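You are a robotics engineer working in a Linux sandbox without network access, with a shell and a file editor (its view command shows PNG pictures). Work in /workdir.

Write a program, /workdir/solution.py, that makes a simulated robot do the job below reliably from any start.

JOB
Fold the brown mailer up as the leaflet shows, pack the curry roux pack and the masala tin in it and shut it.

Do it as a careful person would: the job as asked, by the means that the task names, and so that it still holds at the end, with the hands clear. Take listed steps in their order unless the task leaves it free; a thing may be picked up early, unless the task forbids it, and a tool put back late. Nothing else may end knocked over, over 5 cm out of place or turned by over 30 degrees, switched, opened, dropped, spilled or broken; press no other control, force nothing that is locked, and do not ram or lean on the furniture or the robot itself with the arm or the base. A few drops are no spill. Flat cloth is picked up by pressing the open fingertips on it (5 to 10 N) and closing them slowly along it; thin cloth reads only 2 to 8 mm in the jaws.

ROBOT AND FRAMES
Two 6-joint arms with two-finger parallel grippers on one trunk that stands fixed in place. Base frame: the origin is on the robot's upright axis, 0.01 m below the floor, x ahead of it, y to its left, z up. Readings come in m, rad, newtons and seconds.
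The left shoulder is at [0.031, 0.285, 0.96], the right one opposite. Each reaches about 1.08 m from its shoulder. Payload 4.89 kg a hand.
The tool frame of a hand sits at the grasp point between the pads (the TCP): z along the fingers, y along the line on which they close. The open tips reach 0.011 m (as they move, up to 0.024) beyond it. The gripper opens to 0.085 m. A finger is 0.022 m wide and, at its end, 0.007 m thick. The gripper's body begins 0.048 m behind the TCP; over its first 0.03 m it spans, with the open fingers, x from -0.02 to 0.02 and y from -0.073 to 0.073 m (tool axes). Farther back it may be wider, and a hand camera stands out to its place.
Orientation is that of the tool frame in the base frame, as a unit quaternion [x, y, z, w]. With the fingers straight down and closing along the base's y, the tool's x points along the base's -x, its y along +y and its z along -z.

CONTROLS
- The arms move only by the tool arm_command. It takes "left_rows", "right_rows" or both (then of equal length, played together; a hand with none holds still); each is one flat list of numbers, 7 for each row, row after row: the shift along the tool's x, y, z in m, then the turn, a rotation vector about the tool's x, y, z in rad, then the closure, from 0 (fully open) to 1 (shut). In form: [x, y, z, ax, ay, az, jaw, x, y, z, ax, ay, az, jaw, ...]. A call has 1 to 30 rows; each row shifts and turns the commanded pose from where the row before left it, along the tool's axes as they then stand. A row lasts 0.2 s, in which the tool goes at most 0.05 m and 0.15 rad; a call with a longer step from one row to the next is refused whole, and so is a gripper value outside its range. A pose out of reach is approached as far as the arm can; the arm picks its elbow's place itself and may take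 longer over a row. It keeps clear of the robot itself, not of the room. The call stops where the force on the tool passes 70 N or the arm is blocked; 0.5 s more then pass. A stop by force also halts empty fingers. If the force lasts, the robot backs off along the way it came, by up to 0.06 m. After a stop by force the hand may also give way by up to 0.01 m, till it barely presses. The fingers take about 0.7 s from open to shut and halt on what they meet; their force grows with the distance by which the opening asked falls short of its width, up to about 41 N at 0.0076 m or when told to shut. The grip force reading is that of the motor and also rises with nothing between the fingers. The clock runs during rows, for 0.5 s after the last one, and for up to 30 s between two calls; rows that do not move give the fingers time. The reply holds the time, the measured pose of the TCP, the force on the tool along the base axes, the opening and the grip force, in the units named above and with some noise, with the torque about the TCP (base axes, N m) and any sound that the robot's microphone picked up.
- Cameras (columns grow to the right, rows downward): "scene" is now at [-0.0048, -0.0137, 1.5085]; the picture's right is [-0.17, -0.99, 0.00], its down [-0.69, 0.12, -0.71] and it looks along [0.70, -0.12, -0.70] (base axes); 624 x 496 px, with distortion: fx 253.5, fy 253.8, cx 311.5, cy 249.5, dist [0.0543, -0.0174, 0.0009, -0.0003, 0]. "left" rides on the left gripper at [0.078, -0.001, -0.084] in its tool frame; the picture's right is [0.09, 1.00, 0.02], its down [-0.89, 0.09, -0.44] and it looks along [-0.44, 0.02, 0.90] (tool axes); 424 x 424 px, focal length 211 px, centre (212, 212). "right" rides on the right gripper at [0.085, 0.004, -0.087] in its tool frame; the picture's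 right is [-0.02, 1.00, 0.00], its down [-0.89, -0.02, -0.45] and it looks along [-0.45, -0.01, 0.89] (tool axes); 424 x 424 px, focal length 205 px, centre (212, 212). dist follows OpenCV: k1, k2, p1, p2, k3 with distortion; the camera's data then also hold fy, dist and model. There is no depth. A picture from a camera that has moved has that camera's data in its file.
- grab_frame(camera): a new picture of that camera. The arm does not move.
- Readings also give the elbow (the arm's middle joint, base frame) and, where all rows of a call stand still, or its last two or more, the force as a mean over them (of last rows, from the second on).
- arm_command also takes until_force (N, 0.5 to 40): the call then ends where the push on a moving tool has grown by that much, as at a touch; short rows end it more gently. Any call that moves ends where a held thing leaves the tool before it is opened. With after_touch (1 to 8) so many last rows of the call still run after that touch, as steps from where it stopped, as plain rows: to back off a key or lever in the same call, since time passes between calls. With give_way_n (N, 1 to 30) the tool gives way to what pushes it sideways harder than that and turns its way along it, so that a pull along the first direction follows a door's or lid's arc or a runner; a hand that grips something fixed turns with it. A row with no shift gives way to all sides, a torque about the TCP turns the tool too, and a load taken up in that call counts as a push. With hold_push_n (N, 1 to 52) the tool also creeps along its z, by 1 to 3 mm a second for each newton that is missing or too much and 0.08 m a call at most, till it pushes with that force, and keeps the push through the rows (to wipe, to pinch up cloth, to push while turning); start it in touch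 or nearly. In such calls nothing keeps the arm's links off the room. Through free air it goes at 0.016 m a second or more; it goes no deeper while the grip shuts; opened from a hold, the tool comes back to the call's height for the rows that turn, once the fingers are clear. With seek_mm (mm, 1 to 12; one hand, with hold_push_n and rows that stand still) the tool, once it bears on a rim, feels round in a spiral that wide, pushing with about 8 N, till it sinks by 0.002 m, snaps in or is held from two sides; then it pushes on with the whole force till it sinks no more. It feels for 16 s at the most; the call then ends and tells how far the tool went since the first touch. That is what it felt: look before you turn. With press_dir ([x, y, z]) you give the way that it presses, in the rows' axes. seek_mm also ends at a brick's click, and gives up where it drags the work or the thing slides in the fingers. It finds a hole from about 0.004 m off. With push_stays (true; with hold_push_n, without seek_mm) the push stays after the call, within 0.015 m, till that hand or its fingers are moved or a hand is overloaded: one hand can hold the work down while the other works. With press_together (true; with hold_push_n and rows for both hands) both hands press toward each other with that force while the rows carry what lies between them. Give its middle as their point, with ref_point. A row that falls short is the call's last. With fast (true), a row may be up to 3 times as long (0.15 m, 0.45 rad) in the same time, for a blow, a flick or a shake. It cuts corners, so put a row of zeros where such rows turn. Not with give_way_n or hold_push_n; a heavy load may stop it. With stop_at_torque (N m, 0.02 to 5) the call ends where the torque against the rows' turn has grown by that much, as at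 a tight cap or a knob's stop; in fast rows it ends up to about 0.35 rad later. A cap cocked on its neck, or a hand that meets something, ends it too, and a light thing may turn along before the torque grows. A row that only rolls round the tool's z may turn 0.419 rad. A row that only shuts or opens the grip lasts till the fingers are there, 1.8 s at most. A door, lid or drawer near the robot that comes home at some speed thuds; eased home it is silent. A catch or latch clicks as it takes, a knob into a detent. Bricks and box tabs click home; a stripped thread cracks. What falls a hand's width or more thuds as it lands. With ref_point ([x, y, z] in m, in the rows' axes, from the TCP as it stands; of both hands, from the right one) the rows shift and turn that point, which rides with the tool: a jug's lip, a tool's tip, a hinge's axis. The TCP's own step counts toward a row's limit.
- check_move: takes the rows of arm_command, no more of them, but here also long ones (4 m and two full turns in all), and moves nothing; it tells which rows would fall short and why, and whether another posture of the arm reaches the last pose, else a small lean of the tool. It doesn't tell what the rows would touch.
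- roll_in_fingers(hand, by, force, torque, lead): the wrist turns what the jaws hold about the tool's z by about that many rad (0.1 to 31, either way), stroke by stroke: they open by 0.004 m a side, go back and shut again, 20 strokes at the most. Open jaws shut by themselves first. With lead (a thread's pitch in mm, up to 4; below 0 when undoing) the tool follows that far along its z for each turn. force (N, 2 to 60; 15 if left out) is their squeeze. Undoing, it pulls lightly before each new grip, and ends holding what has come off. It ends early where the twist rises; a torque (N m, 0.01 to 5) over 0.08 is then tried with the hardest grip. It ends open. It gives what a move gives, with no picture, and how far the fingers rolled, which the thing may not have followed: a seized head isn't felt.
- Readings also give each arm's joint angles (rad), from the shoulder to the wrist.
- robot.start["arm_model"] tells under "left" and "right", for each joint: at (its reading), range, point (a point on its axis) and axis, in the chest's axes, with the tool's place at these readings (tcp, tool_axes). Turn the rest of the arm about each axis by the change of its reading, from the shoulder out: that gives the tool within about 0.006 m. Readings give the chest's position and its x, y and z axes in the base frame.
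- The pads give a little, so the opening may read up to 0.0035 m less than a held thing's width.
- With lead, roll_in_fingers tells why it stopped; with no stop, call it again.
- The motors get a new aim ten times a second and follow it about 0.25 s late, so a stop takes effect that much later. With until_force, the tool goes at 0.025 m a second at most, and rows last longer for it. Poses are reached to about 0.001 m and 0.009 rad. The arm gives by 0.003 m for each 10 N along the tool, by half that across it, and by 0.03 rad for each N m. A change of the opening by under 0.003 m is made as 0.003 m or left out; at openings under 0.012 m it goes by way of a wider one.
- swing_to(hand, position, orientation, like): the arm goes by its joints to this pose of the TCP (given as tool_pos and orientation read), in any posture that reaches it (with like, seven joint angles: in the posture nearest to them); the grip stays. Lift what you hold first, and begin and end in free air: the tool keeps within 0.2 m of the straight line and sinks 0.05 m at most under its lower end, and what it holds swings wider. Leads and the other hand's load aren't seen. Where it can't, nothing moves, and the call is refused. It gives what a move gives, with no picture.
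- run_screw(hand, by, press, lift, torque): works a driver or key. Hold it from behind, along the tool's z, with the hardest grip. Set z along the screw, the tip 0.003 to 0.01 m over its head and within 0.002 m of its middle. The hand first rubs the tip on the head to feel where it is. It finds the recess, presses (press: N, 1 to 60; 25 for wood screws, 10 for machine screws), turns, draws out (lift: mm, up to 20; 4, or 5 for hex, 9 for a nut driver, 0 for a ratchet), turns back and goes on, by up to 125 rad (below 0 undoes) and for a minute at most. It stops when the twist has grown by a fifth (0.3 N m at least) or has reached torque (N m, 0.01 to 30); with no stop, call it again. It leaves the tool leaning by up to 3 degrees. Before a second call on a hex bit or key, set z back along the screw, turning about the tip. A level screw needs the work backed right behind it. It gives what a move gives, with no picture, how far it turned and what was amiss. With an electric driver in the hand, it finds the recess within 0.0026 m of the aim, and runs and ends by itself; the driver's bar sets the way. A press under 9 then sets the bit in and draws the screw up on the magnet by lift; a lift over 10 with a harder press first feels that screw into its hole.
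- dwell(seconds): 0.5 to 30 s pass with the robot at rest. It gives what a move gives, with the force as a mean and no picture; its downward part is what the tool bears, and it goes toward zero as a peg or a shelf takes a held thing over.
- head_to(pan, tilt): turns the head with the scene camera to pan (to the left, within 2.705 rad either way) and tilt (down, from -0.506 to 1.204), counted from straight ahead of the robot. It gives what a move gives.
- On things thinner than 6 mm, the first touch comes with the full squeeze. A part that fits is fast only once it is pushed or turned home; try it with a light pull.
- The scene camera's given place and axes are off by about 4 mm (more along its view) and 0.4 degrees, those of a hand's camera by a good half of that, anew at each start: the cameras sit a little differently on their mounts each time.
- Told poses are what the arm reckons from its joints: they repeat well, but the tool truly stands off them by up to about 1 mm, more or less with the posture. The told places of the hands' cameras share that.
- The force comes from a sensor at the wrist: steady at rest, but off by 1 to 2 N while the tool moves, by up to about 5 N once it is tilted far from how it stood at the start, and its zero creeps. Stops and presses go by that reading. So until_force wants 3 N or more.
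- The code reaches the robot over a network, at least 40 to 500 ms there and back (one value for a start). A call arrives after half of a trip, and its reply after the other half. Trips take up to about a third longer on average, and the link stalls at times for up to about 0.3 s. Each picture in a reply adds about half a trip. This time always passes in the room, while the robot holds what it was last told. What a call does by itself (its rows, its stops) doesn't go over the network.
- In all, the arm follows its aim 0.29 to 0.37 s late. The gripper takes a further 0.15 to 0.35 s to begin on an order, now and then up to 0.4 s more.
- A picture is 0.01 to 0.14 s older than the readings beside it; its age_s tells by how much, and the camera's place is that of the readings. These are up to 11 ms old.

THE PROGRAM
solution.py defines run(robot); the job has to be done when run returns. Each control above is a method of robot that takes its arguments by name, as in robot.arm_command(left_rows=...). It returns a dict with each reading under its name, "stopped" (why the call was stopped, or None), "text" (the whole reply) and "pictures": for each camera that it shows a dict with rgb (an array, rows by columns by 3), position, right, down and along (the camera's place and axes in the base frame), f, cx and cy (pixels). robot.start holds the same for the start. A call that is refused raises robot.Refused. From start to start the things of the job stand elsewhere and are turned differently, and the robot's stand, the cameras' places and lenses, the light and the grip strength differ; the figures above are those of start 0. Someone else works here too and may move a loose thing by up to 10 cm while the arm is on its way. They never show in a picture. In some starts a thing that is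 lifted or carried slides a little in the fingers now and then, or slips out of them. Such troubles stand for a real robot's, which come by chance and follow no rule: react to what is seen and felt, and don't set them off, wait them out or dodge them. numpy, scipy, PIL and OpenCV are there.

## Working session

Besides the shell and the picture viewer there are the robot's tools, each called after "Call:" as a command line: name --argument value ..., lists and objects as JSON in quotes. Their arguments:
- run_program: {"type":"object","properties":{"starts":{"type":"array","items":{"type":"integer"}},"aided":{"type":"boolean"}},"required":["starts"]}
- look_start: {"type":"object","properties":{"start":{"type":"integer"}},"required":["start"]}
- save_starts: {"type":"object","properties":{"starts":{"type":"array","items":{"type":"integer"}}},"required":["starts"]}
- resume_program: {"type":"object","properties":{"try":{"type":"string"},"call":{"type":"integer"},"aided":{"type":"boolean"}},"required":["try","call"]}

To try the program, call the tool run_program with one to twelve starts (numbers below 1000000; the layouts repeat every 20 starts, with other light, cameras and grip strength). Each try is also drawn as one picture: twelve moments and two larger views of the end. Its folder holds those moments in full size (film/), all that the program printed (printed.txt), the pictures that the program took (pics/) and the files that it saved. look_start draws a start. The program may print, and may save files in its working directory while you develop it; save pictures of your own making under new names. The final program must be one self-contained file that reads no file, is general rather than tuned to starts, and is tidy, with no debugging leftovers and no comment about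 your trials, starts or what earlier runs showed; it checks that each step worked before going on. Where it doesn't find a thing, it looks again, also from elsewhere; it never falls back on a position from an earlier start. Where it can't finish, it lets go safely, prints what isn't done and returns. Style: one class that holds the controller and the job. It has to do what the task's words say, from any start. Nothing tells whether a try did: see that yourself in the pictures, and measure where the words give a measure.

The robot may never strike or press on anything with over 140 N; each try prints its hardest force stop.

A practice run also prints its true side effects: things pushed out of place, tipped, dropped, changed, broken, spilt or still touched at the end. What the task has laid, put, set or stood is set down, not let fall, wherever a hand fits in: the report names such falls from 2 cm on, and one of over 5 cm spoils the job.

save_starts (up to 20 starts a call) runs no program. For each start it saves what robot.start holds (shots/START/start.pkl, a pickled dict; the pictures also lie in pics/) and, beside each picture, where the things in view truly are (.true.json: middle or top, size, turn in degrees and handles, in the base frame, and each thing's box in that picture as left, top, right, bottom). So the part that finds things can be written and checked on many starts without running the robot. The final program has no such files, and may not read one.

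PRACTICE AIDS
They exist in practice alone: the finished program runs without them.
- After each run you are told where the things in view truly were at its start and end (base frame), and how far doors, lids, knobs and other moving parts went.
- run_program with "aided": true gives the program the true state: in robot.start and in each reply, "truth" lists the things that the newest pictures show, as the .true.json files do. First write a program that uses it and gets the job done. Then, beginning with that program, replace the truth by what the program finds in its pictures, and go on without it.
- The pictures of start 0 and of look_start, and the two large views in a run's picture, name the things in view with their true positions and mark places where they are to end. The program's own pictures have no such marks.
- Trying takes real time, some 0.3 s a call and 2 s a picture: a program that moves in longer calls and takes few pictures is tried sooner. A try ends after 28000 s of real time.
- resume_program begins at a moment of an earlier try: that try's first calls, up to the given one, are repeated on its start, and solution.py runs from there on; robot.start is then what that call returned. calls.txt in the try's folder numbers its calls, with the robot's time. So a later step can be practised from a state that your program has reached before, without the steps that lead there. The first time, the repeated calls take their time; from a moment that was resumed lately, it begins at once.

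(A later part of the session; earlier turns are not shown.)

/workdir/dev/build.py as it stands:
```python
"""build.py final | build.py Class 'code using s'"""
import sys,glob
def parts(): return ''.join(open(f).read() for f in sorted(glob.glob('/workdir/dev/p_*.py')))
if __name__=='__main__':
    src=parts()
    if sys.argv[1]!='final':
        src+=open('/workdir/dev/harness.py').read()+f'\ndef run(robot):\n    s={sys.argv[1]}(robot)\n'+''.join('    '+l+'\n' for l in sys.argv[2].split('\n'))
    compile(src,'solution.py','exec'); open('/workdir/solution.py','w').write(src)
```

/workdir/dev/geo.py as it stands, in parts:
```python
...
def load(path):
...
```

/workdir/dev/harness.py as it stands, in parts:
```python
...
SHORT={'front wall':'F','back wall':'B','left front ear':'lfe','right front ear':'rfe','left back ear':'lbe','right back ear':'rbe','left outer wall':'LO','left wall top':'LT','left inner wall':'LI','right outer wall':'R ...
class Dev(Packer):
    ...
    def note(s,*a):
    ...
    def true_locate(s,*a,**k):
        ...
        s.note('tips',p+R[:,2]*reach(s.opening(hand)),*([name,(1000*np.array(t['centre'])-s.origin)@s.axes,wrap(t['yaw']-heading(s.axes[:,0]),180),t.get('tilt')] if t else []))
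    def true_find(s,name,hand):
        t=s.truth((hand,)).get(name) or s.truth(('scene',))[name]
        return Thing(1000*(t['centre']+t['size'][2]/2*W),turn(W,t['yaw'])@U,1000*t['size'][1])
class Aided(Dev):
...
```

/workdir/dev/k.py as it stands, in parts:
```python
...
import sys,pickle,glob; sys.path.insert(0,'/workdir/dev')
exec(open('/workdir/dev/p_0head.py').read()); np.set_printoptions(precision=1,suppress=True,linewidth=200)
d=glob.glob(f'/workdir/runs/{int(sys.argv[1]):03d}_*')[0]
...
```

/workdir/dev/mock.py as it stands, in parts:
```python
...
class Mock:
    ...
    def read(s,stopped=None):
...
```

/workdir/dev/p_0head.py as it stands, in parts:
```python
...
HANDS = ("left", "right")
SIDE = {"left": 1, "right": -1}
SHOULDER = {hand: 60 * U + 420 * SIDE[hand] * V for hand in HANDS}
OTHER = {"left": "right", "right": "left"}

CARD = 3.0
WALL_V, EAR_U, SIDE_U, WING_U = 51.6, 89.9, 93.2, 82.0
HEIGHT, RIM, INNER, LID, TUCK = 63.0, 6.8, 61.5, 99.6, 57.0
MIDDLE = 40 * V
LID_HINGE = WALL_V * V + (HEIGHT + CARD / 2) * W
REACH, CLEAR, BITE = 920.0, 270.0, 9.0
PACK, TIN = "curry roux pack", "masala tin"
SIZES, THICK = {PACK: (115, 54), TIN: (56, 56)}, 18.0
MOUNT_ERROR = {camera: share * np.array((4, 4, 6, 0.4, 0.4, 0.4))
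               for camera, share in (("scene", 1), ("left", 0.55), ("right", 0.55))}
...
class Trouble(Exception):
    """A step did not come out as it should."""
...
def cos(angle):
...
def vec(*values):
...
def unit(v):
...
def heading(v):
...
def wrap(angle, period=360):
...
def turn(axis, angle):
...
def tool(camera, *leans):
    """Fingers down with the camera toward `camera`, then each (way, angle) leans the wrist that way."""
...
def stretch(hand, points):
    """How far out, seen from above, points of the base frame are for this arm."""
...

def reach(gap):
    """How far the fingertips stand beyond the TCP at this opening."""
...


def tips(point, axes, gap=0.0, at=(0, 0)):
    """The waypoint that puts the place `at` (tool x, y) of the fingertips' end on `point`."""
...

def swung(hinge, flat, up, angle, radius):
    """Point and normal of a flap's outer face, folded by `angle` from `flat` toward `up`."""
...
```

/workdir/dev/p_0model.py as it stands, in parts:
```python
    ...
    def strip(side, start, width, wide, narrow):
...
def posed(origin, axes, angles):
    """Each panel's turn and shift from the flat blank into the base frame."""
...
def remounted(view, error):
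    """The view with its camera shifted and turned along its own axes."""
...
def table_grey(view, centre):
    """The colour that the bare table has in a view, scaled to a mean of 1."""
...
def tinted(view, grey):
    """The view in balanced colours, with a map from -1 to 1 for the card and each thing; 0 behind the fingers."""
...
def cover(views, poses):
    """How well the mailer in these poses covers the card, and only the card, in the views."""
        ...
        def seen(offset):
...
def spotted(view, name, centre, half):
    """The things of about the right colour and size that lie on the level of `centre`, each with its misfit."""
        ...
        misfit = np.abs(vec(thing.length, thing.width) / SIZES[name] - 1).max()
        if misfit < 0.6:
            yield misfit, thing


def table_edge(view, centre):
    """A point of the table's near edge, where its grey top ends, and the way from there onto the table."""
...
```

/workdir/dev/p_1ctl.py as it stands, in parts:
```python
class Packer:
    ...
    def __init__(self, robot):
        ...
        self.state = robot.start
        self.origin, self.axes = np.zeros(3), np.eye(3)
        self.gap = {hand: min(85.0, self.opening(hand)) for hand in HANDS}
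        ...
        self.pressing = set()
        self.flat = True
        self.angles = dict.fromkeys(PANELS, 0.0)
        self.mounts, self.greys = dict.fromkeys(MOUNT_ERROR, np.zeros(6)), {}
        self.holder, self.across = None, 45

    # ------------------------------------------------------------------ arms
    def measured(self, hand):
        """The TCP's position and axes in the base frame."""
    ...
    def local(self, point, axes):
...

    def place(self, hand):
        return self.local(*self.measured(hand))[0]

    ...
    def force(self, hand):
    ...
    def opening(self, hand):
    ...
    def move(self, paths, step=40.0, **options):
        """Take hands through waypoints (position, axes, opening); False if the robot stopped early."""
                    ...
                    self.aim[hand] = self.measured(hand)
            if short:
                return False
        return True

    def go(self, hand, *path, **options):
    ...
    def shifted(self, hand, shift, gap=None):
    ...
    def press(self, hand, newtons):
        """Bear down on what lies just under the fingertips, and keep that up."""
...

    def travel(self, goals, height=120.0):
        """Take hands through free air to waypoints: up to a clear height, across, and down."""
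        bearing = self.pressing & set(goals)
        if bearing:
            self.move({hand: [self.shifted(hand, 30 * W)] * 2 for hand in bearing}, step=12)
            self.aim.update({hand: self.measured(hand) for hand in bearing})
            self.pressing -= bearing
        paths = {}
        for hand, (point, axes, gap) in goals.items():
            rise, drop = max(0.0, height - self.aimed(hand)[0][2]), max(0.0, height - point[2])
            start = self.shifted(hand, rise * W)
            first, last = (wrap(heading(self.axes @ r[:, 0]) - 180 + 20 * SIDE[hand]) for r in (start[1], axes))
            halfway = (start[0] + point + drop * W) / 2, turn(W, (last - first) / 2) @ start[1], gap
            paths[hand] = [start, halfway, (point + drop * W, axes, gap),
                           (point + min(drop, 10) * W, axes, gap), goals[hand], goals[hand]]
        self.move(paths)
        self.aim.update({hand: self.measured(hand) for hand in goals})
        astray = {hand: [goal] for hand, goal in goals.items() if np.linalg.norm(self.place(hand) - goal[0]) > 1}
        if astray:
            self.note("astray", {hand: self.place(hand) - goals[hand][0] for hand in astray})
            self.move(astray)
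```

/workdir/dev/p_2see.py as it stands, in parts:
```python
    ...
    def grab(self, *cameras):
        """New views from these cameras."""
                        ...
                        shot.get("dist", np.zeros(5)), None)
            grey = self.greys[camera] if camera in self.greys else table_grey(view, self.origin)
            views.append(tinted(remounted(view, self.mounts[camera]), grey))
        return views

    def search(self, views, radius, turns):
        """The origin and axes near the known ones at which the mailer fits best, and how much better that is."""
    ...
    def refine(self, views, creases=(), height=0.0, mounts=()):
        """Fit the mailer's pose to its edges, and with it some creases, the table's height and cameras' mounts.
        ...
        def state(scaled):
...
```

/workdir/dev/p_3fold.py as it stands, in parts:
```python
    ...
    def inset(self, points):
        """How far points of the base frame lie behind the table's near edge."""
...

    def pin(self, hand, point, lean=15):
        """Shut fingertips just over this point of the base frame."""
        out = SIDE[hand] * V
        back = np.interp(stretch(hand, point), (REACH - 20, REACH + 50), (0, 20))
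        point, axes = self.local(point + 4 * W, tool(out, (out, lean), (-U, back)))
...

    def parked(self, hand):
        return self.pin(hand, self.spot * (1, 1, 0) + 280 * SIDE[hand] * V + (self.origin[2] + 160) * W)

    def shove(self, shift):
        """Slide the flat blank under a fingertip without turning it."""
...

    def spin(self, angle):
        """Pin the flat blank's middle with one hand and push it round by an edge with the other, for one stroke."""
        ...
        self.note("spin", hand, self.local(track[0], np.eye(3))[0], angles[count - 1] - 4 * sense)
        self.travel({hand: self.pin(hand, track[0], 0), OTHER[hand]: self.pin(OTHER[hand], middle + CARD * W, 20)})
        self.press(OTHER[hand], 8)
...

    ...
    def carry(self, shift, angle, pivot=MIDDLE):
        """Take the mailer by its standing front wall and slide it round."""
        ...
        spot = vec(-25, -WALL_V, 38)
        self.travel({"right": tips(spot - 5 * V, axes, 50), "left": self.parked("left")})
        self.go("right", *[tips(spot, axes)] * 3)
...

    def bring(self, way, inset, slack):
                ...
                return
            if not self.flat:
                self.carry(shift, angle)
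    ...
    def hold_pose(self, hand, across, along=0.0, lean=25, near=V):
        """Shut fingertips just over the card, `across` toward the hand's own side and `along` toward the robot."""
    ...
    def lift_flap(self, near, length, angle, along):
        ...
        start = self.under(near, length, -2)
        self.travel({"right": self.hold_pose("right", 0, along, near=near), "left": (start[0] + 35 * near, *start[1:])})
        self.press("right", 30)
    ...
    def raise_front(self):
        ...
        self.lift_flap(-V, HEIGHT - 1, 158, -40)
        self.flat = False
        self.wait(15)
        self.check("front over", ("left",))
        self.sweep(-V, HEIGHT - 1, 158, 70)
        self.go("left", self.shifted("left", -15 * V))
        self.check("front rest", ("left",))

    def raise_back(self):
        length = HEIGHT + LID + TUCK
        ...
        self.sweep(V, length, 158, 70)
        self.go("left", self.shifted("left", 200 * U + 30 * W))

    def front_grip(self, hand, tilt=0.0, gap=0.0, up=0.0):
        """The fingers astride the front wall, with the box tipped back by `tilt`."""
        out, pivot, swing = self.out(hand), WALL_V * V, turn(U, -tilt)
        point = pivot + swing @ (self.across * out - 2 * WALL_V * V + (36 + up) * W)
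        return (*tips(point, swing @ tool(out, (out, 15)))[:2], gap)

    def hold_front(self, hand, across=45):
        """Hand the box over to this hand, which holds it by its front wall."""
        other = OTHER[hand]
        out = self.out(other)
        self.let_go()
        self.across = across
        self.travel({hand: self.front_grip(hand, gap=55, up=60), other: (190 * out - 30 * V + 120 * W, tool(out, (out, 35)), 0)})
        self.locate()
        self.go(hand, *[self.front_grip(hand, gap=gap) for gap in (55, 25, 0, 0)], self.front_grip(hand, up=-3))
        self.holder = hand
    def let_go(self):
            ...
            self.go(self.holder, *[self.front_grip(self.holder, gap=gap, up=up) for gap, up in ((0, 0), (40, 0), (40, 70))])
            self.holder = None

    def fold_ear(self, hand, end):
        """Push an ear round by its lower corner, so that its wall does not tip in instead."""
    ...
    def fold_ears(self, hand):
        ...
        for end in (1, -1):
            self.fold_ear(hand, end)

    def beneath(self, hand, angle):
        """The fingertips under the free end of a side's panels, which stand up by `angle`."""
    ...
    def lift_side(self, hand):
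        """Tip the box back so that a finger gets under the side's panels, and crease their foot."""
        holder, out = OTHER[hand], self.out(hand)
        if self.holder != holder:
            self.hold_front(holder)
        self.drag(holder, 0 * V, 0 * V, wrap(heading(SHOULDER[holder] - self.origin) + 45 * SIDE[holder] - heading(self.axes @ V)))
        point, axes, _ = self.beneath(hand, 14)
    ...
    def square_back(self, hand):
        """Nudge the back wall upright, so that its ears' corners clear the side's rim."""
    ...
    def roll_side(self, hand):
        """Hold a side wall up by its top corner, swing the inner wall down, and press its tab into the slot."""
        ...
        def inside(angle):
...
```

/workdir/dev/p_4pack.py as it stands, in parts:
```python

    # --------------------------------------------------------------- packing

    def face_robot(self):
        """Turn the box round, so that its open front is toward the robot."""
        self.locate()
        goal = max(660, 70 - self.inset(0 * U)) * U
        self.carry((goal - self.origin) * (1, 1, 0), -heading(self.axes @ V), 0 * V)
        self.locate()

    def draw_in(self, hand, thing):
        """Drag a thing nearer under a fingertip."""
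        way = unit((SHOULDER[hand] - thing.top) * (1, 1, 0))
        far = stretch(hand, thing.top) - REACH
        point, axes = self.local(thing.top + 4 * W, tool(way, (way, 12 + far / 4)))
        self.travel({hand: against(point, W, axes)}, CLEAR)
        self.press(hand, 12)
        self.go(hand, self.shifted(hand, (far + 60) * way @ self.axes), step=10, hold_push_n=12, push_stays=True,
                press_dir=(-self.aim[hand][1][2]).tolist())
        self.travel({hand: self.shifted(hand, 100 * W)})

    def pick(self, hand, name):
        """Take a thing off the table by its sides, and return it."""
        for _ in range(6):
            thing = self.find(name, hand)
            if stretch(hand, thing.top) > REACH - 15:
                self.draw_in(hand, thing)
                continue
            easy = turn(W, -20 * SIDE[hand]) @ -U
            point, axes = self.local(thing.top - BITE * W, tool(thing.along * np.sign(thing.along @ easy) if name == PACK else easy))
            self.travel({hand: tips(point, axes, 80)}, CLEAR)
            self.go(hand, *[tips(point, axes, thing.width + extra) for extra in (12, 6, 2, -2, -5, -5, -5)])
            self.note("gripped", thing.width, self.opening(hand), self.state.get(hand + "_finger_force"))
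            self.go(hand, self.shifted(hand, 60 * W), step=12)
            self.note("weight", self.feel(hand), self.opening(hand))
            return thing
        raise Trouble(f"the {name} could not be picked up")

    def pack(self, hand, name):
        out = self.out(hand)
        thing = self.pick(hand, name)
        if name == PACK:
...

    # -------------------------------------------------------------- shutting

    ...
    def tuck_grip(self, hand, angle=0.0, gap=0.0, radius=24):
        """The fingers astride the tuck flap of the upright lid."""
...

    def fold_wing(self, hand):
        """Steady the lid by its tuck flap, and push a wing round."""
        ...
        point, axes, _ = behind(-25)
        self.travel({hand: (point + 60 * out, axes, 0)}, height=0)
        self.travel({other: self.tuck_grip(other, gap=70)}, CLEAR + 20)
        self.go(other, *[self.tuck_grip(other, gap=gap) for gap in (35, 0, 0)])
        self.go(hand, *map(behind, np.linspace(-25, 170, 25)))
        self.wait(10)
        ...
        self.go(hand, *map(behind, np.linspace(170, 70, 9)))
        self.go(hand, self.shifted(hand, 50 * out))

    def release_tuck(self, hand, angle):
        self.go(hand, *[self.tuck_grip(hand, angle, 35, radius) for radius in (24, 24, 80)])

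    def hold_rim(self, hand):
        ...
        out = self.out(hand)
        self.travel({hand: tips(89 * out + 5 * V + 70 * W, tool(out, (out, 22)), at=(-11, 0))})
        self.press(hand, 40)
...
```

```bash
cd /workdir && mkdir -p bak/v2 && cp dev/p_*.py dev/harness.py bak/v2/ && python3 - <<'EOF'
import re
def sub(p,a,b,n=1):
    t=open(p).read(); assert a in t,(p,a); open(p,'w').write(t.replace(a,b) if n==0 else t.replace(a,b,n))
H='dev/p_0head.py'
sub(H,'SHOULDER = {hand: 60 * U + 420 * SIDE[hand] * V for hand in HANDS}\nOTHER = {"left": "right", "right": "left"}\n',
 'OTHER = {"left": "right", "right": "left"}\nSHOULDER = {hand: 60 * U + 420 * SIDE[hand] * V + 960 * W for hand in HANDS}\nWRIST, CAMERA = -242 * W, 82 * U - 86 * W\nAHEAD, LEVEL = 800 * U + 740 * W, U + V\n')
sub(H,'def reach(gap):','''def within(hand, point, axes):
    """The nearest point on the same level of the base frame at which this arm can hold its tool so."""
    wrist = point + axes @ WRIST - SHOULDER[hand]
    room = np.sqrt((REACH - 20) ** 2 - wrist[2] ** 2)
    return point - wrist * LEVEL * max(0, 1 - room / np.linalg.norm(wrist * LEVEL))


def reach(gap):''')
M='dev/p_0model.py'
sub(M,'''        if misfit < 0.6:
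            yield misfit, thing''','''        if misfit < (0.6 if view.camera == "scene" else 0.3):
            yield misfit, thing''')
C='dev/p_1ctl.py'
t=open(C).read()
t=t[:t.index('    def travel')]+'''    def travel(self, goals, height=120.0):
        """Take hands through free air to waypoints: up to a clear height, across, and down."""
        bearing = self.pressing & set(goals)
        if bearing:
            self.pressing -= bearing
            self.move({hand: [self.shifted(hand, 30 * W)] * 2 for hand in bearing}, step=12)
            self.aim.update({hand: self.measured(hand) for hand in bearing})
        paths = {}
        for hand, goal in goals.items():
            now = self.aimed(hand)
            level = max(height, min(CLEAR, max(now[0][2], goal[0][2])))
            start, end = raised(now, level), raised(goal, level)
            first, last = (wrap(heading(self.axes @ r[:, 0]) - 180 + 20 * SIDE[hand]) for r in (start[1], end[1]))
            halfway = (start[0] + end[0]) / 2, turn(W, (last - first) / 2) @ start[1], goal[2]
            path = start, halfway, end, raised(goal, min(level, goal[0][2] + 10)), goal, goal
            paths[hand] = [self.eased(hand, *waypoint) if waypoint[0][2] > 200 else waypoint for waypoint in path]
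        self.move(paths)
        self.aim.update({hand: self.measured(hand) for hand in goals})
        astray = {hand: path[-1:] for hand, path in paths.items() if np.linalg.norm(self.place(hand) - path[-1][0]) > 1}
        if astray:
            self.move(astray)

'''
open(C,'w').write(t)
sub(C,'np.zeros(3), np.eye(3)','AHEAD, np.eye(3)')
sub(C,'''        self.flat = True
''','')
sub(C,'''        self.holder, self.across = None, 45
''','''        self.views, self.edge, self.spot = [], None, AHEAD
        self.holder, self.across = None, 45
''')
sub(C,'''    def place(self, hand):''','''    def eased(self, hand, point, axes, gap):
        """A waypoint in free air, drawn in as far as the arm's reach asks."""
        return self.local(within(hand, self.origin + self.axes @ point, self.axes @ axes), axes)[0], axes, gap

    def place(self, hand):''')
sub(C,'''            if short:
                return False
''','''            if self.state["stopped"] and "until_force" not in options:
                raise Trouble(f"a move was stopped: {self.state['stopped']}")
            if short:
                return False
''')
sub(H,'def swung(','''def raised(waypoint, level):
    """The waypoint, lifted to this level if it lies lower."""
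    return waypoint[0] + max(0, level - waypoint[0][2]) * W, *waypoint[1:]


def swung(''')
S='dev/p_2see.py'
sub(S,'''            grey = self.greys[camera] if camera in self.greys else table_grey(view, self.origin)
            views.append(tinted(remounted(view, self.mounts[camera]), grey))''','''            if camera not in self.greys:
                self.greys[camera] = table_grey(view, self.origin)
            views.append(tinted(remounted(view, self.mounts[camera]), self.greys[camera]))''')
t=open(S).read().rstrip('\n')+'''

    def look(self, place=(-70, 150, 380), camera=-U, lean=22):
        """Views from both hands, with the left camera at this place from the mailer's middle and the right opposite."""
        goals = {}
        for hand in HANDS:
            mirror = vec(1, SIDE[hand], 1)
            axes = tool(camera * mirror, (V * mirror, lean))
            goals[hand] = *self.local(self.origin + self.axes @ MIDDLE + place * mirror - axes @ CAMERA, axes), 0
        self.travel(goals, CLEAR)
        return self.grab(*HANDS)

    def locate(self, *creases):
        """Look where the mailer is now, and at what angles these creases stand."""
        for back, radius, swing in ((70, 140, 40), (0, 300, 180), (140, 300, 180)):
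            self.views = self.look((-back, 150, 380)) + self.grab("scene")
            self.origin, self.axes, _ = self.search(self.views, radius, range(-swing, swing + 1, 4))
            if creases:
                self.refine(self.views)
            for name in creases:
                self.angles[name] = max(range(-30, 131, 8), key=lambda angle: cover(
                    self.views, posed(self.origin, self.axes, {**self.angles, name: angle})))
            if self.refine(self.views, [name for name, angle in self.angles.items() if angle]) > 80:
                return
        raise Trouble("the mailer is not to be seen")

    def moved(self):
        """Whether a new look shows the mailer elsewhere than it was taken to be."""
        origin, axes = self.origin, self.axes
        self.locate()
        return np.linalg.norm(self.origin - origin) > 8 or abs(heading(axes.T @ self.axes @ U)) > 4

    def approach(self, goals, height=120.0):
        """Travel to waypoints at the mailer, making sure on the way that it has stayed where it was."""
        self.travel({hand: raised(goal, height) for hand, goal in goals.items()}, height)
        if self.search(self.grab("scene"), 120, (-15, 0, 15))[2] > 300 and self.moved():
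            raise Trouble("the mailer was moved")
        self.travel(goals, height)

    def survey(self):
        """Find the flat blank, the table's height and near edge, and how the cameras sit on their mounts."""
        for aside in (0, 250, -250):
            self.origin, self.axes, self.greys = AHEAD + aside * V - MIDDLE, np.eye(3), {}
            views = self.look() + self.grab("scene")
            self.origin, self.axes, _ = self.search(views, 320, range(-180, 180, 5))
            if self.refine(views, height=20) > 150:
                break
        else:
            raise Trouble("no flat mailer is to be seen")
        middle = self.origin + self.axes @ MIDDLE
        hand = "left" if middle[1] > 0 else "right"
        above = self.pin(hand, middle + (CARD + 12) * W, 0)
        self.travel({hand: above, OTHER[hand]: self.parked(OTHER[hand])})
        if self.go(hand, self.shifted(hand, -29 * W), step=1, until_force=3):
            raise Trouble("the table is not at the height that it seemed")
        self.origin = self.origin + (self.place(hand) - above[0] + 16) * W
        if self.moved():
            raise Trouble("the mailer was moved")
        views = self.views + self.look((0, 210, 290), V, 0) + self.look((0, 130, 300), -V, 30)
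        self.refine(views, mounts=MOUNT_ERROR)
        self.locate()
        self.edge = table_edge(self.views[-1], self.origin)
        self.spot = vec((90 - self.inset(0 * U)) / self.edge[1][0], 0, self.origin[2])

    def sight(self, name, views, floor=0.0):
        """The things like this one that the views show within the arms' reach, the likeliest first."""
        found = [fit for view in views for fit in spotted(view, name, self.spot + floor * W, 750)]
        return [thing for _, thing in sorted(found, key=lambda fit: fit[0])
                if self.inset(thing.top) > 0 and min(stretch(hand, thing.top) for hand in HANDS) < REACH + 170]

    def find(self, hand, name):
        """Look for a thing from the head, then closely with this hand's camera, if need be all over its side."""
        out = SIDE[hand] * V
        guesses = [thing.top for thing in self.sight(name, self.grab("scene", hand))]
        for guess in guesses + [self.spot + ahead * U + aside * out for ahead in (250, 50) for aside in (150, 450)]:
            self.travel({hand: self.pin(hand, guess + 230 * W - 50 * out, 0), OTHER[hand]: self.parked(OTHER[hand])}, CLEAR)
            for thing in self.sight(name, self.grab(hand)):
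                return thing
        raise Trouble(f"the {name} is not to be seen")
'''
open(S,'w').write(t)
F='dev/p_3fold.py'
for p in (F,'dev/p_4pack.py'):
    t=open(p).read(); open(p,'w').write(''.join(l for l in t.splitlines(True) if not re.match(r'\s*self\.(note|check)\(',l)))
sub(F,'(REACH - 20, REACH + 50), (0, 20))','(REACH - 30, REACH + 120), (0, 40))')
sub(F,'self.spot * (1, 1, 0) + 280 * SIDE[hand] * V + (self.origin[2] + 160) * W','self.spot + 280 * SIDE[hand] * V + 160 * W')
t=open(F).read()
t=t[:t.index('    def shove')]+'''    def slide(self, hand, shift):
        """Drag what lies just under the fingertips over the table."""
        self.press(hand, 15)
        self.go(hand, self.shifted(hand, 1.15 * shift @ self.axes), step=14, hold_push_n=15, push_stays=True,
                press_dir=(-self.aim[hand][1][2]).tolist())
        self.travel({hand: self.shifted(hand, 100 * W)})

    def make_room(self, hand, name):
        """Slide a thing aside if the blank would sweep it along as it is turned."""
        for _ in range(5):
            thing = self.find(hand, name)
            ahead, aside, _ = (thing.top - self.spot) * SIDE[hand]
            lack = np.sqrt(max(0, (SWEEP + thing.length / 2) ** 2 - ahead ** 2)) - aside
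            if lack < 0:
                return
            self.travel({hand: self.pin(hand, thing.top, 0)})
            self.slide(hand, min(lack + 15, 130) * SIDE[hand] * V)
        raise Trouble(f"the {name} would not slide aside")

    def shove(self, shift):
        """Slide the flat blank under a fingertip without turning it."""
        start = self.origin + self.axes @ MIDDLE + CARD * W - 30 * U
        hand = "left" if start[1] > 0 else "right"
        shift = shift * min(1, 130 / np.linalg.norm(shift))
        self.approach({hand: self.pin(hand, start), OTHER[hand]: self.parked(OTHER[hand])})
        self.slide(hand, shift)
        self.origin = self.origin + shift

'''+t[t.index('    def spin'):]
open(F,'w').write(t)
sub(H,'REACH, CLEAR, BITE = 920.0, 270.0, 9.0','REACH, CLEAR, SWEEP, BITE = 920.0, 270.0, 275.0, 9.0')
sub(F,'self.travel({hand: self.pin(hand, track[0], 0)','self.approach({hand: self.pin(hand, track[0], 0)')
sub(F,'self.travel({"right": tips(spot - 5','self.approach({"right": tips(spot - 5')
sub(F,'if not self.flat:','if self.angles["front"] > 65:')
sub(F,' * (1, 1, 0)',' * LEVEL',0)
sub(F,'self.travel({"right": self.hold_pose("right", 0, along','self.approach({"right": self.hold_pose("right", 0, along')
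sub(F,'        self.flat = False\n','')
sub(F,'''        self.go("left", self.shifted("left", -15 * V))
''','''        self.go("left", self.shifted("left", -15 * V))
        self.angles.update({("front ear", side): -15 for side in (1, -1)})
        self.expect({"front": 88}, 20)
''')
sub(F,'''        self.go("left", self.shifted("left", 200 * U + 30 * W))
''','''        self.go("left", self.shifted("left", 200 * U + 30 * W))
        self.angles.update({("back ear", 1): -15, ("back ear", -1): -15, "lid": 1, "tuck": 1})
        self.expect({"back": 88}, 20)
''')
sub(F,'''    def pin(self''','''    def side(self, hand):
        """The sign with which the panels on this hand's side are named."""
        return int(self.out(hand)[0])

    def expect(self, angles, slack):
        """Let go, and see that these creases stay folded to within `slack` of their angles."""
        self.angles.update(angles)
        self.let_go()
        self.locate(*angles)
        for name, angle in angles.items():
            if self.angles[name] < angle - slack:
                raise Trouble(f"the crease {name} stands at {self.angles[name]:.0f} degrees")

    def pin(self''')
sub(F,'''        self.let_go()
        self.across = across
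        self.travel({hand: self.front_grip(hand, gap=55, up=60), other: (190 * out - 30 * V + 120 * W, tool(out, (out, 35)), 0)})
        self.locate()
''','''        self.approach({hand: self.front_grip(hand, gap=55, up=60), other: (190 * out - 30 * V + 120 * W, tool(out, (out, 35)), 0)})
''')
sub(F,'''def hold_front(self, hand, across=45):
        """Hand the box over to this hand, which holds it by its front wall."""''','''def hold_front(self, hand):
        """Hold the box down by its front wall, with the other hand ready at its own side."""''')
sub(F,'self.across * out','45 * out'); sub(C,'self.holder, self.across = None, 45','self.holder = None')
sub(F,'''            self.fold_ear(hand, end)
''','''            self.fold_ear(hand, end)
        self.expect({(ear, self.side(hand)): 95 for ear in ("front ear", "back ear")}, 35)
''')
sub(F,'''        if self.holder != holder:
            self.hold_front(holder)
''','''        self.hold_front(holder)
''')
open(F,'a').write('''
    def fold_side(self, hand):
        self.heard = ""
        self.lift_side(hand)
        self.square_back(hand)
        self.roll_side(hand)
        self.angles.update({(name, self.side(hand)): 90 for name in ("rim", "inner")})
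        self.expect({("outer", self.side(hand)): 90}, 12)
        if "click" not in self.heard:
            raise Trouble("a side's tab did not click into its slot")
''')
P='dev/p_4pack.py'
t=open(P).read()
t='''
    # --------------------------------------------------------------- packing

    def face_robot(self):
        """Turn the box round, so that its open front is toward the robot."""
        goal = max(660, self.spot[0] - 20) * U
        for _ in range(4):
            shift, angle = (goal - self.origin) * LEVEL, -heading(self.axes @ V)
            if np.linalg.norm(shift) < 25 and abs(angle) < 10:
                return
            self.carry(shift, angle, 0 * V)
            self.locate()
        raise Trouble("the box would not turn round")

    def take(self, hand, name):
        """Grip a thing on the table lightly by its sides."""
        thing = self.find(hand, name)
        for _ in range(8):
            far = stretch(hand, thing.top) - (REACH - 30)
            if far > 0:
                self.travel({hand: self.pin(hand, thing.top, 0)})
                self.slide(hand, min(far + 25, 130) * unit((SHOULDER[hand] - thing.top) * LEVEL))
                thing = self.find(hand, name)
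                continue
            easy = turn(W, -20 * SIDE[hand]) @ -U
            camera = thing.along * np.sign(thing.along @ easy) if name == PACK else SIDE[hand] * V
            point, axes = self.local(thing.top - BITE * W, tool(camera))
            self.travel({hand: tips(point + 60 * W, axes, 80)}, 0)
            aimed, thing = thing, (self.sight(name, self.grab(hand)) or [self.find(hand, name)])[0]
            if np.linalg.norm(thing.top - aimed.top) < 4 and (name == TIN or abs(thing.along @ aimed.along) > cos(5)):
                break
        else:
            raise Trouble(f"the {name} does not stay within reach")
        if not self.go(hand, tips(point, axes, 80), step=5, until_force=6):
            raise Trouble(f"the fingers met something beside the {name}")
        for gap in thing.width + np.arange(3, -20, -3.1):
            self.go(hand, *[tips(point, axes, gap)] * 4)
            if self.opening(hand) - gap > 3.5:
                return
        raise Trouble(f"the fingers closed beside the {name}")

    def packed(self, name):
        """Whether the last look showed this thing in the box."""
        return any(np.all(np.abs((thing.top - self.origin) @ self.axes)[:2] < (SIDE_U - 20, WALL_V - 15))
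                   for thing in self.sight(name, self.views, CARD + THICK * (name == TIN)))

    def pack(self, hand, name):
        """Carry a thing low over the table to the box's side, lift it over the wall, and set it down inside."""
        if self.packed(name):
            return
        self.face_robot()
        self.take(hand, name)
        out, gap, width = self.out(hand), self.gap[hand], self.opening(hand)
        point, axes = (12 * W - 6 * V, tool(out, (-V, 3))) if name == PACK else (25 * W, tool(-V))
        lifted = self.shifted(hand, 14 * W)
        aside = self.shifted(hand, 14 * W + max(0, 260 - lifted[0] @ out) * out)
        self.go(hand, lifted, step=5)
        self.go(hand, aside, step=25)
        self.travel({hand: tips(260 * out - 25 * V + 24 * W, axes, gap)}, 0)
        self.go(hand, *[tips(across * out - 25 * V + up * W, axes, gap) for across, up in ((185, 24), (185, 88), (0, 88))],
                tips(point + (88 - point[2]) * -axes[:, 2], axes, gap), step=25)
        self.go(hand, tips(point, axes, gap), step=4, until_force=6)
        self.go(hand, *[self.shifted(hand, 0, width + extra) for extra in (0, 4, 8, 8, 8)])
        self.go(hand, self.shifted(hand, -90 * axes[:, 2]), self.shifted(hand, -90 * axes[:, 2] - 20 * V), step=15)
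        self.locate()
        if not self.packed(name):
            raise Trouble(f"the {name} is not to be seen in the box")

'''+t[t.index('    # -------------------------------------------------------------- shutting'):]
t+='''
    def shut(self):
        self.hold_rim("left")
        self.hold_tuck("right")
        self.crease_tuck("right")
        self.crease_lid("right")
        self.tuck_in("right")
        self.press_lid("right")
        self.angles["tuck"] = 95
        self.expect({"lid": 90}, 6)

    # --------------------------------------------------------------- the job

    def stand_clear(self):
        """Let go of whatever the hands hold, and draw them back."""
        self.let_go()
        self.move({hand: [self.shifted(hand, -back * self.aimed(hand)[1][:, 2], min(85, self.opening(hand) + 15))
                          for back in (0, 0, 0, 60)] for hand in HANDS}, step=15)

    def steps(self):
        return [("finding the mailer", self.survey),
                ("making room on the left", self.make_room, "left", PACK),
                ("making room on the right", self.make_room, "right", TIN),
                ("the front wall", self.raise_front),
                ("the back wall", self.raise_back),
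                ("the first two ears", self.fold_ears, "left"),
                ("the other two ears", self.fold_ears, "right"),
                ("the first side", self.fold_side, "right"),
                ("the second side", self.fold_side, "left"),
                ("packing the " + PACK, self.pack, "left", PACK),
                ("packing the " + TIN, self.pack, "right", TIN),
                ("the lid's first wing", self.fold_wing, "right"),
                ("the lid's second wing", self.fold_wing, "left"),
                ("shutting the lid", self.shut)]

    def run(self):
        steps, failures = self.steps(), 0
        while steps and failures < 3:
            title, action, *arguments = steps[0]
            try:
                if failures:
                    self.stand_clear()
                    self.locate()
                action(*arguments)
                steps, failures = steps[1:], 0
            except (Trouble, self.robot.Refused) as trouble:
                print(f"Trouble with {title}: {trouble}.")
                failures += 1
        if steps:
            self.stand_clear()
            print("Not done:", ", ".join(step[0] for step in steps))
'''
open(P,'w').write(t)
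sub(P,'''        self.travel({other: self.tuck_grip(other, gap=70)}, CLEAR + 20)
        self.go(other, *[self.tuck_grip(other, gap=gap) for gap in (35, 0, 0)])
''','''        self.hold_tuck(other)
''')
sub(P,'''    def fold_wing(''','''    def hold_tuck(self, hand):
        self.travel({hand: self.tuck_grip(hand, gap=70)}, CLEAR + 20)
        self.go(hand, *[self.tuck_grip(hand, gap=gap) for gap in (35, 0, 0)])

    def fold_wing(''')
sub(P,'''        self.go(hand, self.shifted(hand, 50 * out))
''','''        self.go(hand, self.shifted(hand, 50 * out))
        self.release_tuck(other, 0)
        self.expect({("wing", self.side(hand)): 100}, 20)
''')
sub(P,'self.travel({hand: (point + 60 * out, axes, 0)}, height=0)','self.approach({hand: (point + 60 * out, axes, 0)}, height=0)')
sub(P,'self.travel({hand: tips(89 * out','self.approach({hand: tips(89 * out')
EOF
grep -h "TEXT" runs/027_start7/log.txt runs/028_start7/log.txt runs/022_start7/log.txt| cut -c1-200 | head; head -5 runs/027_start7/calls.txt | cut -c1-200; python3 -c "
import pickle; c=pickle.load(open('runs/027_start7/chk_020.pkl','rb')); print(c['tag'],c['state']['text'][:900]); print({k:v for k,v in list(c['truth'].items())[:3]})"
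```

```text
    t 320.6 TEXT ['heard: click']
    t 404.2 TEXT ['heard: click']
1 0.1 s grab_frame
2 0.3 s grab_frame
3 4.6 s arm_command
4 7.2 s arm_command
5 10.1 s arm_command
20 packed t: 519.4
left_tool_pos: [0.691, 0.2865, 0.9309]
left_orientation: [0.702, 0.699, -0.093, 0.095]
left_contact_force: [0.2, 0.1, -0.7]
left_wrist_torque: [-0.07, 0.05, 0.0]
left_opening: 0.0
left_finger_force: 24.0
left_joint angles: [-0.103, 0.419, 0.0, 1.634, 2.026, 1.306, -1.682]
left_elbow: [0.2319, 0.431, 1.3479]
right_tool_pos: [0.6703, -0.0012, 0.8763]
right_orientation: [0.0, 1.0, 0.001, 0.003]
right_contact_force: [-0.2, -0.5, 0.3]
right_wrist_torque: [0.07, -0.03, -0.02]
right_opening: 0.0656
right_finger_force: 0.1
right_joint angles: [0.419, 0.696, 0.0, 1.318, 2.019, 1.573, 0.419]
right_elbow: [0.3059, -0.303, 1.2859]
right joints allow a turn about the tool's z of: [2.618, -3.491]
chest position: [0.0, -0.0, 0.9601]
chest axes: [[1.0, 0.0, 0.0], [0.0, 1.0, 0.0], [0.0, 0.0, 1.0]]
head pan, tilt: [-0.084, 0.621]
{'brown mailer': {'name': 'brown mailer', 'centre': [0.671, -0.002, 0.742], 'size': [0.186, 0.103, 0.003], 'yaw': -90.0, 'tilt': 0, 'foot_top_z': [0.741, 0.744]}, 'curry roux pack': {'name': 'curry roux pack', 'centre': [0.664, -0.002, 0.753], 'size': [0.107, 0.05, 0.018], 'yaw': 90.0, 'tilt': 0, 'foot_top_z': [0.744, 0.762]}, 'inside': {'name': 'brown mailer inside', 'top': [0.675, -0.002, 0.744], 'size': [0.142, 0.076], 'yaw': -90.0}}
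```

```bash
cd /workdir && python3 - <<'EOF'
t=open('dev/harness.py').read()
t=t.replace("turn(W,t['yaw'])@U,1000*t['size'][1])","turn(W,t['yaw'])@U,1000*t['size'][0],1000*t['size'][1])").replace("def true_find(s,name,hand)","def true_find(s,hand,name)")
t+='''
KEY={'front wall':'front','back wall':'back','lid':'lid','tuck flap':'tuck'}
for n_,g_ in(('left',-1),('right',1)): KEY.update({f'{n_} {a}':(b,g_) for a,b in(('front ear',)*2,('back ear',)*2,('outer wall','outer'),('wall top','rim'),('inner wall','inner'),('lid wing','wing'))})
class Spy:
    def __init__(s,robot): s.r=robot; s.pics={}; s.T={}
    def __getattr__(s,k): return getattr(s.r,k)
    def grab_frame(s,camera):
        got=s.r.grab_frame(camera=camera); s.pics[camera]=got['pictures'][camera]
        s.T.update({t['name'].replace('brown mailer ',''):t for t in got.get('truth',[])}); return got
    def arm_command(s,**k): s.pics={}; s.T={}; return s.r.arm_command(**k)
class Seen(Dev):
    """vision does the work; truth (if any) is only compared, or mends gross errors when mend is set"""
    mend=False; first=0; last=99
    def __init__(s,robot): super().__init__(Spy(robot)); s.worst=0
    def dump(s,tag):
        import pickle; s.n+=1
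        pickle.dump(dict(tag=tag,pics=s.robot.pics,truth=s.robot.T,state={k:v for k,v in s.state.items() if k not in('pictures','truth')},**{k:getattr(s,k) for k in('origin','axes','angles','mounts','greys','edge','spot')}),open(f'chk_{s.n:03d}.pkl','wb'))
        return f"[{s.state['t']}] {s.n} {tag}"
    def move(s,paths,**k):
        ok=super().move(paths,**k); s.worst=max([s.worst]+[np.linalg.norm(s.force(h)) for h in HANDS if h not in s.pressing and 'hold_push_n' not in k]); return ok
    def refine(s,*a,**k): s.inl=super().refine(*a,**k); return s.inl
    def search(s,views,radius,turns):
        r=super().search(views,radius,turns)
        if len(views)==1 and r[2]>100: s.note(s.dump('gain'),round(r[2]))
        return r
    def locate(s,*cr):
        o,a=s.origin,s.axes
        try: super().locate(*cr)
        finally:
            T=s.robot.T; out=[s.dump('loc'),s.inl,'d',((s.origin-o)@a)[:2].round(),round(heading(a.T@s.axes@U))]
            if 'brown mailer' in T:
                o,a=s.origin,s.axes; s.T=T; s.Tt=s.state['t']; s.true_locate(); e=(o-s.origin)@s.axes; e[2]=o[2]-1000*T['brown mailer']['foot_top_z'][0]; y=heading(s.axes.T@a@U)
                out+=['err',e,round(y,1)]
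                if s.mend and (np.linalg.norm(e[:2])>4 or abs(y)>2): out.append('MENDED')
                else: s.origin,s.axes=o,a
            for k,n in KEY.items():
                now=T[k]['now'] if k in T else np.nan
                if n in cr or abs(now-s.seen.get(k,0))>6: out.append(f'{SHORT[k]}={s.angles[n]:.0f}'+(f'/{now:.0f}' if k in T else '')); s.seen[k]=now
                if s.mend and abs(now-s.angles[n])>5: s.angles[n]=now
            s.note(*out)
    def sight(s,name,views,floor=0.):
        r=super().sight(name,views,floor); t=s.robot.T.get(name)
        s.note(s.dump(name[:5]),''.join(v.camera[0] for v in views),len(r),*([(r[0].top-(1000*np.array(t['centre']) if t else 0))[:2].round(),round(r[0].length),round(r[0].width)] if r else []),*(['at',((1000*np.array(t['centre'])-s.origin)@s.axes if floor else 1000*np.array(t['centre'])).round(),t.get('tilt')] if t else [])); return r
    def steps(s):
        def told(title,f,*a):
            s.note('==',title,s.state['t'],'maxF',round(s.worst)); s.worst=0
            try: f(*a)
            except Exception as e: s.note('TROUBLE',s.state['t'],repr(e)); raise
        return [(x[0],told,*x) for x in super().steps()[s.first:s.last]]
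    def restore(s,**k):
        for n,v in k.items(): setattr(s,n,v)
        for h in HANDS: s.gap[h]=0. if s.opening(h)<10 else s.gap[h]
'''
open('dev/harness.py','w').write(t)
open('dev/st.py','w').write('''"""st.py run_dir_glob chk -> code that restores the beliefs at that check (stdout), call number (stderr)"""
import sys,glob,pickle,numpy as np
d=sorted(glob.glob(f'/workdir/runs/{sys.argv[1]}*'))[0]; c=pickle.load(open(f'{d}/chk_{int(sys.argv[2]):03d}.pkl','rb'))
print('s.restore('+','.join(f'{k}={c[k]!r}' for k in('origin','axes','angles','mounts','greys','edge','spot')).replace('\\n','').replace('array(','np.array(')+')')
print(d,[l.strip() for l in open(d+'/calls.txt') if abs(float(l.split()[1])-c['state']['t'])<.35],file=sys.stderr)
''')
EOF
cat dev/l.sh
python3 dev/build.py Seen 's.mend=True; s.run()'
```

```text
#!/bin/bash
date +%T; for d in $(ls -d /workdir/runs/* | tail -${1:-1}); do echo $d; cat $d/log.txt | cut -c1-${2:-200}; done
```

Call:
run_program --starts '[14,2]' --aided true

```text
start 14: the program ran to its end; ended at 1500 s after 626 calls; force stops 0; side effects: none; picture: runs/031_start14/film.png
truly, at the start (base frame, m): brown mailer middle [0.845, -0.208, 0.737], turned 147.0 degrees; curry roux pack middle [0.969, 0.06, 0.745], turned -154.0 degrees; brown mailer inside top [0.842, -0.211, 0.739], turned 147.0 degrees; masala tin middle [0.831, -0.569, 0.744], turned -80.0 degrees; brown mailer tuck flap middle [0.714, -0.412, 0.737], turned to -0.0 degrees (shut 90.0, open 0.0); brown mailer lid middle [0.756, -0.347, 0.737], turned to -0.0 degrees (shut 90.0, open 0.0); brown mailer right lid wing middle [0.667, -0.29, 0.737], turned to 0.0 degrees (shut 90.0, open 0.0); brown mailer left lid wing middle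 [0.844, -0.403, 0.737], turned to 0.0 degrees (shut 90.0, open 0.0); brown mailer back wall middle [0.8, -0.278, 0.737], turned to -0.0 degrees (shut 90.0, open 0.0); brown mailer right back ear middle [0.706, -0.216, 0.737], turned to 0.0 degrees (shut 90.0, open 0.0); brown mailer left back ear middle [0.895, -0.338, 0.737], turned to 0.0 degrees (shut 90.0, open 0.0); brown mailer right outer wall middle [0.739, -0.141, 0.737], turned to -0.0 degrees (shut 90.0, open 0.0); brown mailer right wall top middle [0.71, -0.122, 0.737], turned to -0.0 degrees (shut 90.0, open 0.0); brown mailer right inner wall middle [0.681, -0.104, 0.737], turned to -0.0 degrees (shut 90.0, open 0.0); brown mailer left outer wall middle [0.95, -0.276, 0.737], turned to -0.0 degrees (shut 90.0, open 0.0); brown mailer left wall top middle [0.979, -0.294, 0.737], turned to -0.0 degrees (shut 90.0, open 0.0)
truly, at the end (base frame, m): brown mailer middle [0.778, 0.0, 0.737], turned -90.0 degrees; curry roux pack middle [0.771, -0.001, 0.748], turned 90.0 degrees; brown mailer inside top [0.782, 0.0, 0.739], turned -90.0 degrees; masala tin middle [0.777, 0.0, 0.765], turned -170.0 degrees; brown mailer left lid wing middle [0.804, 0.078, 0.85], turned to 100.3 degrees (shut 90.0, open 0.0); brown mailer left wall top middle [0.777, 0.09, 0.8], turned to 93.2 degrees (shut 90.0, open 0.0); brown mailer tuck flap middle [0.8, 0.0, 0.911], turned to 66.7 degrees (shut 90.0, open 0.0); brown mailer right lid wing middle [0.805, -0.078, 0.85], turned to 99.7 degrees (shut 90.0, open 0.0); brown mailer left outer wall middle [0.777, 0.093, 0.769], turned to 89.6 degrees (shut 90.0, open 0.0); brown mailer right wall top middle [0.778, -0.091, 0.8], turned to 93.4 degrees (shut 90.0, open 0.0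); brown mailer left inner wall middle [0.777, 0.086, 0.769], turned to 86.1 degrees (shut 90.0, open 0.0); brown mailer lid middle [0.827, 0.0, 0.85], turned to 0.5 degrees (shut 90.0, open 0.0); brown mailer front wall middle [0.726, -0.001, 0.769], turned to 89.5 degrees (shut 90.0, open 0.0); brown mailer right front ear middle [0.749, -0.091, 0.768], turned to 89.4 degrees (shut 90.0, open 0.0); brown mailer right inner wall middle [0.778, -0.087, 0.769], turned to 86.0 degrees (shut 90.0, open 0.0); brown mailer right outer wall middle [0.778, -0.094, 0.769], turned to 89.6 degrees (shut 90.0, open 0.0)
truly, parts that move: brown mailer tuck flap turns from 90 (shut) to 0 (open) degrees: -0 at the start, -1.1 to 113.9 on the way, 66.7 at the end; brown mailer lid turns from 90 (shut) to 0 (open) degrees: -0 at the start, -3.4 to 10.9 on the way, 0.5 at the end; brown mailer right lid wing turns from 90 (shut) to 0 (open) degrees: 0 at the start, 0 to 166.5 on the way, 99.7 at the end; brown mailer left lid wing turns from 90 (shut) to 0 (open) degrees: 0 at the start, -1.5 to 167.7 on the way, 100.3 at the end; brown mailer back wall turns from 90 (shut) to 0 (open) degrees: -0 at the start, -0.1 to 149.7 on the way, 89 at the end; brown mailer right back ear turns from 90 (shut) to 0 (open) degrees: 0 at the start, -34.3 to 157.7 on the way, 90 at the end; brown mailer left back ear turns from 90 (shut) to 0 (open) degrees: 0 at the start, -34.3 to 158.9 on the way, 90 at the end; brown mailer right outer wall turns from 90 (shut) to 0 (open) degrees: -0 at the start, -0 to 90.6 on the way, 89.6 at the end
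Trouble with packing the curry roux pack: the curry roux pack is not to be seen in the box.
Trouble with shutting the lid: a move was stopped: stopped in row 16 (right hand): the arm was blocked; the commanded pose is now the measured one.
Trouble with shutting the lid: a move was stopped: stopped in row 16 (right hand): the arm was blocked; the commanded pose is now the measured one.
Trouble with shutting the lid: a move was stopped: stopped in row 16 (right hand): the arm was blocked; the commanded pose is now the measured one.
Not done: shutting the lid

start 2: the program ran to its end; ended at 1020 s after 386 calls; force stops 0; side effects: none; picture: runs/031_start2/film.png
truly, at the start (base frame, m): brown mailer middle [0.755, 0.059, 0.748], turned -122.0 degrees; curry roux pack middle [0.999, 0.502, 0.755], turned -46.0 degrees; brown mailer inside top [0.759, 0.057, 0.749], turned -122.0 degrees; masala tin middle [0.99, -0.172, 0.755], turned 115.0 degrees; brown mailer left front ear middle [0.746, 0.197, 0.748], turned to -0.0 degrees (shut 90.0, open 0.0); brown mailer left inner wall middle [0.858, 0.223, 0.748], turned to -0.0 degrees (shut 90.0, open 0.0); brown mailer left wall top middle [0.84, 0.194, 0.748], turned to -0.0 degrees (shut 90.0, open 0.0); brown mailer left outer wall middle [0.822, 0.165, 0.748], turned to -0.0 degrees (shut 90.0, open 0.0); brown mailer front wall middle [0.685, 0.102, 0.748], turned to 0.0 degrees (shut 90.0, open 0.0); brown mailer left back ear middle [0.884, 0.111, 0.748], turned to 0.0 degrees (shut 90.0, open 0.0); brown mailer right front ear middle [0.627, 0.006, 0.748], turned to -0.0 degrees (shut 90.0, open 0.0); brown mailer back wall middle [0.826, 0.015, 0.748], turned to -0.0 degrees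 (shut 90.0, open 0.0)
truly, at the end (base frame, m): brown mailer middle [0.69, 0.0, 0.748], turned -87.0 degrees; brown mailer right wall top middle [0.695, -0.09, 0.811], turned to 93.1 degrees (shut 90.0, open 0.0); brown mailer left wall top middle [0.685, 0.09, 0.811], turned to 93.1 degrees (shut 90.0, open 0.0); brown mailer left lid wing middle [0.687, 0.078, 0.786], turned to 99.9 degrees (shut 90.0, open 0.0); brown mailer right lid wing middle [0.695, -0.077, 0.786], turned to 100.7 degrees (shut 90.0, open 0.0); brown mailer lid middle [0.69, 0.0, 0.809], turned to 91.5 degrees (shut 90.0, open 0.0); brown mailer right outer wall middle [0.695, -0.093, 0.78], turned to 89.6 degrees (shut 90.0, open 0.0); brown mailer left outer wall middle [0.685, 0.094, 0.78], turned to 89.6 degrees (shut 90.0, open 0.0); brown mailer right inner wall middle [0.694, -0.086, 0.78], turned to 86.3 degrees (shut 90.0, open 0.0); brown mailer left inner wall middle [0.686, 0.086, 0.78], turned to 86.3 degrees (shut 90.0, open 0.0); brown mailer back wall middle [0.741, 0.003, 0.78], turned to 91.2 degrees (shut 90.0, open 0.0); brown mailer tuck flap middle [0.641, -0.002, 0.778], turned to 88.1 degrees (shut 90.0, open 0.0); brown mailer front wall middle [0.638, -0.003, 0.779], turned to 89.2 degrees (shut 90.0, open 0.0)
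truly, parts that move: brown mailer left front ear turns from 90 (shut) to 0 (open) degrees: -0 at the start, -33.8 to 170.1 on the way, 89.6 at the end; brown mailer left inner wall turns from 90 (shut) to 0 (open) degrees: -0 at the start, -0 to 102.8 on the way, 86.3 at the end; brown mailer left wall top turns from 90 (shut) to 0 (open) degrees: -0 at the start, -0 to 98.7 on the way, 93.1 at the end; brown mailer left outer wall turns from 90 (shut) to 0 (open) degrees: -0 at the start, -0.1 to 90.4 on the way, 89.6 at the end; brown mailer front wall turns from 90 (shut) to 0 (open) degrees: 0 at the start, 0 to 148.3 on the way, 89.2 at the end; brown mailer left back ear turns from 90 (shut) to 0 (open) degrees: 0 at the start, -35.6 to 156.1 on the way, 89.8 at the end; brown mailer right front ear turns from 90 (shut) to 0 (open) degrees: -0 at the start, -33.8 to 166.4 on the way, 89.5 at the end; brown mailer back wall turns from 90 (shut) to 0 (open) degrees: -0 at the start, -0 to 150 on the way, 91.2 at the end
```

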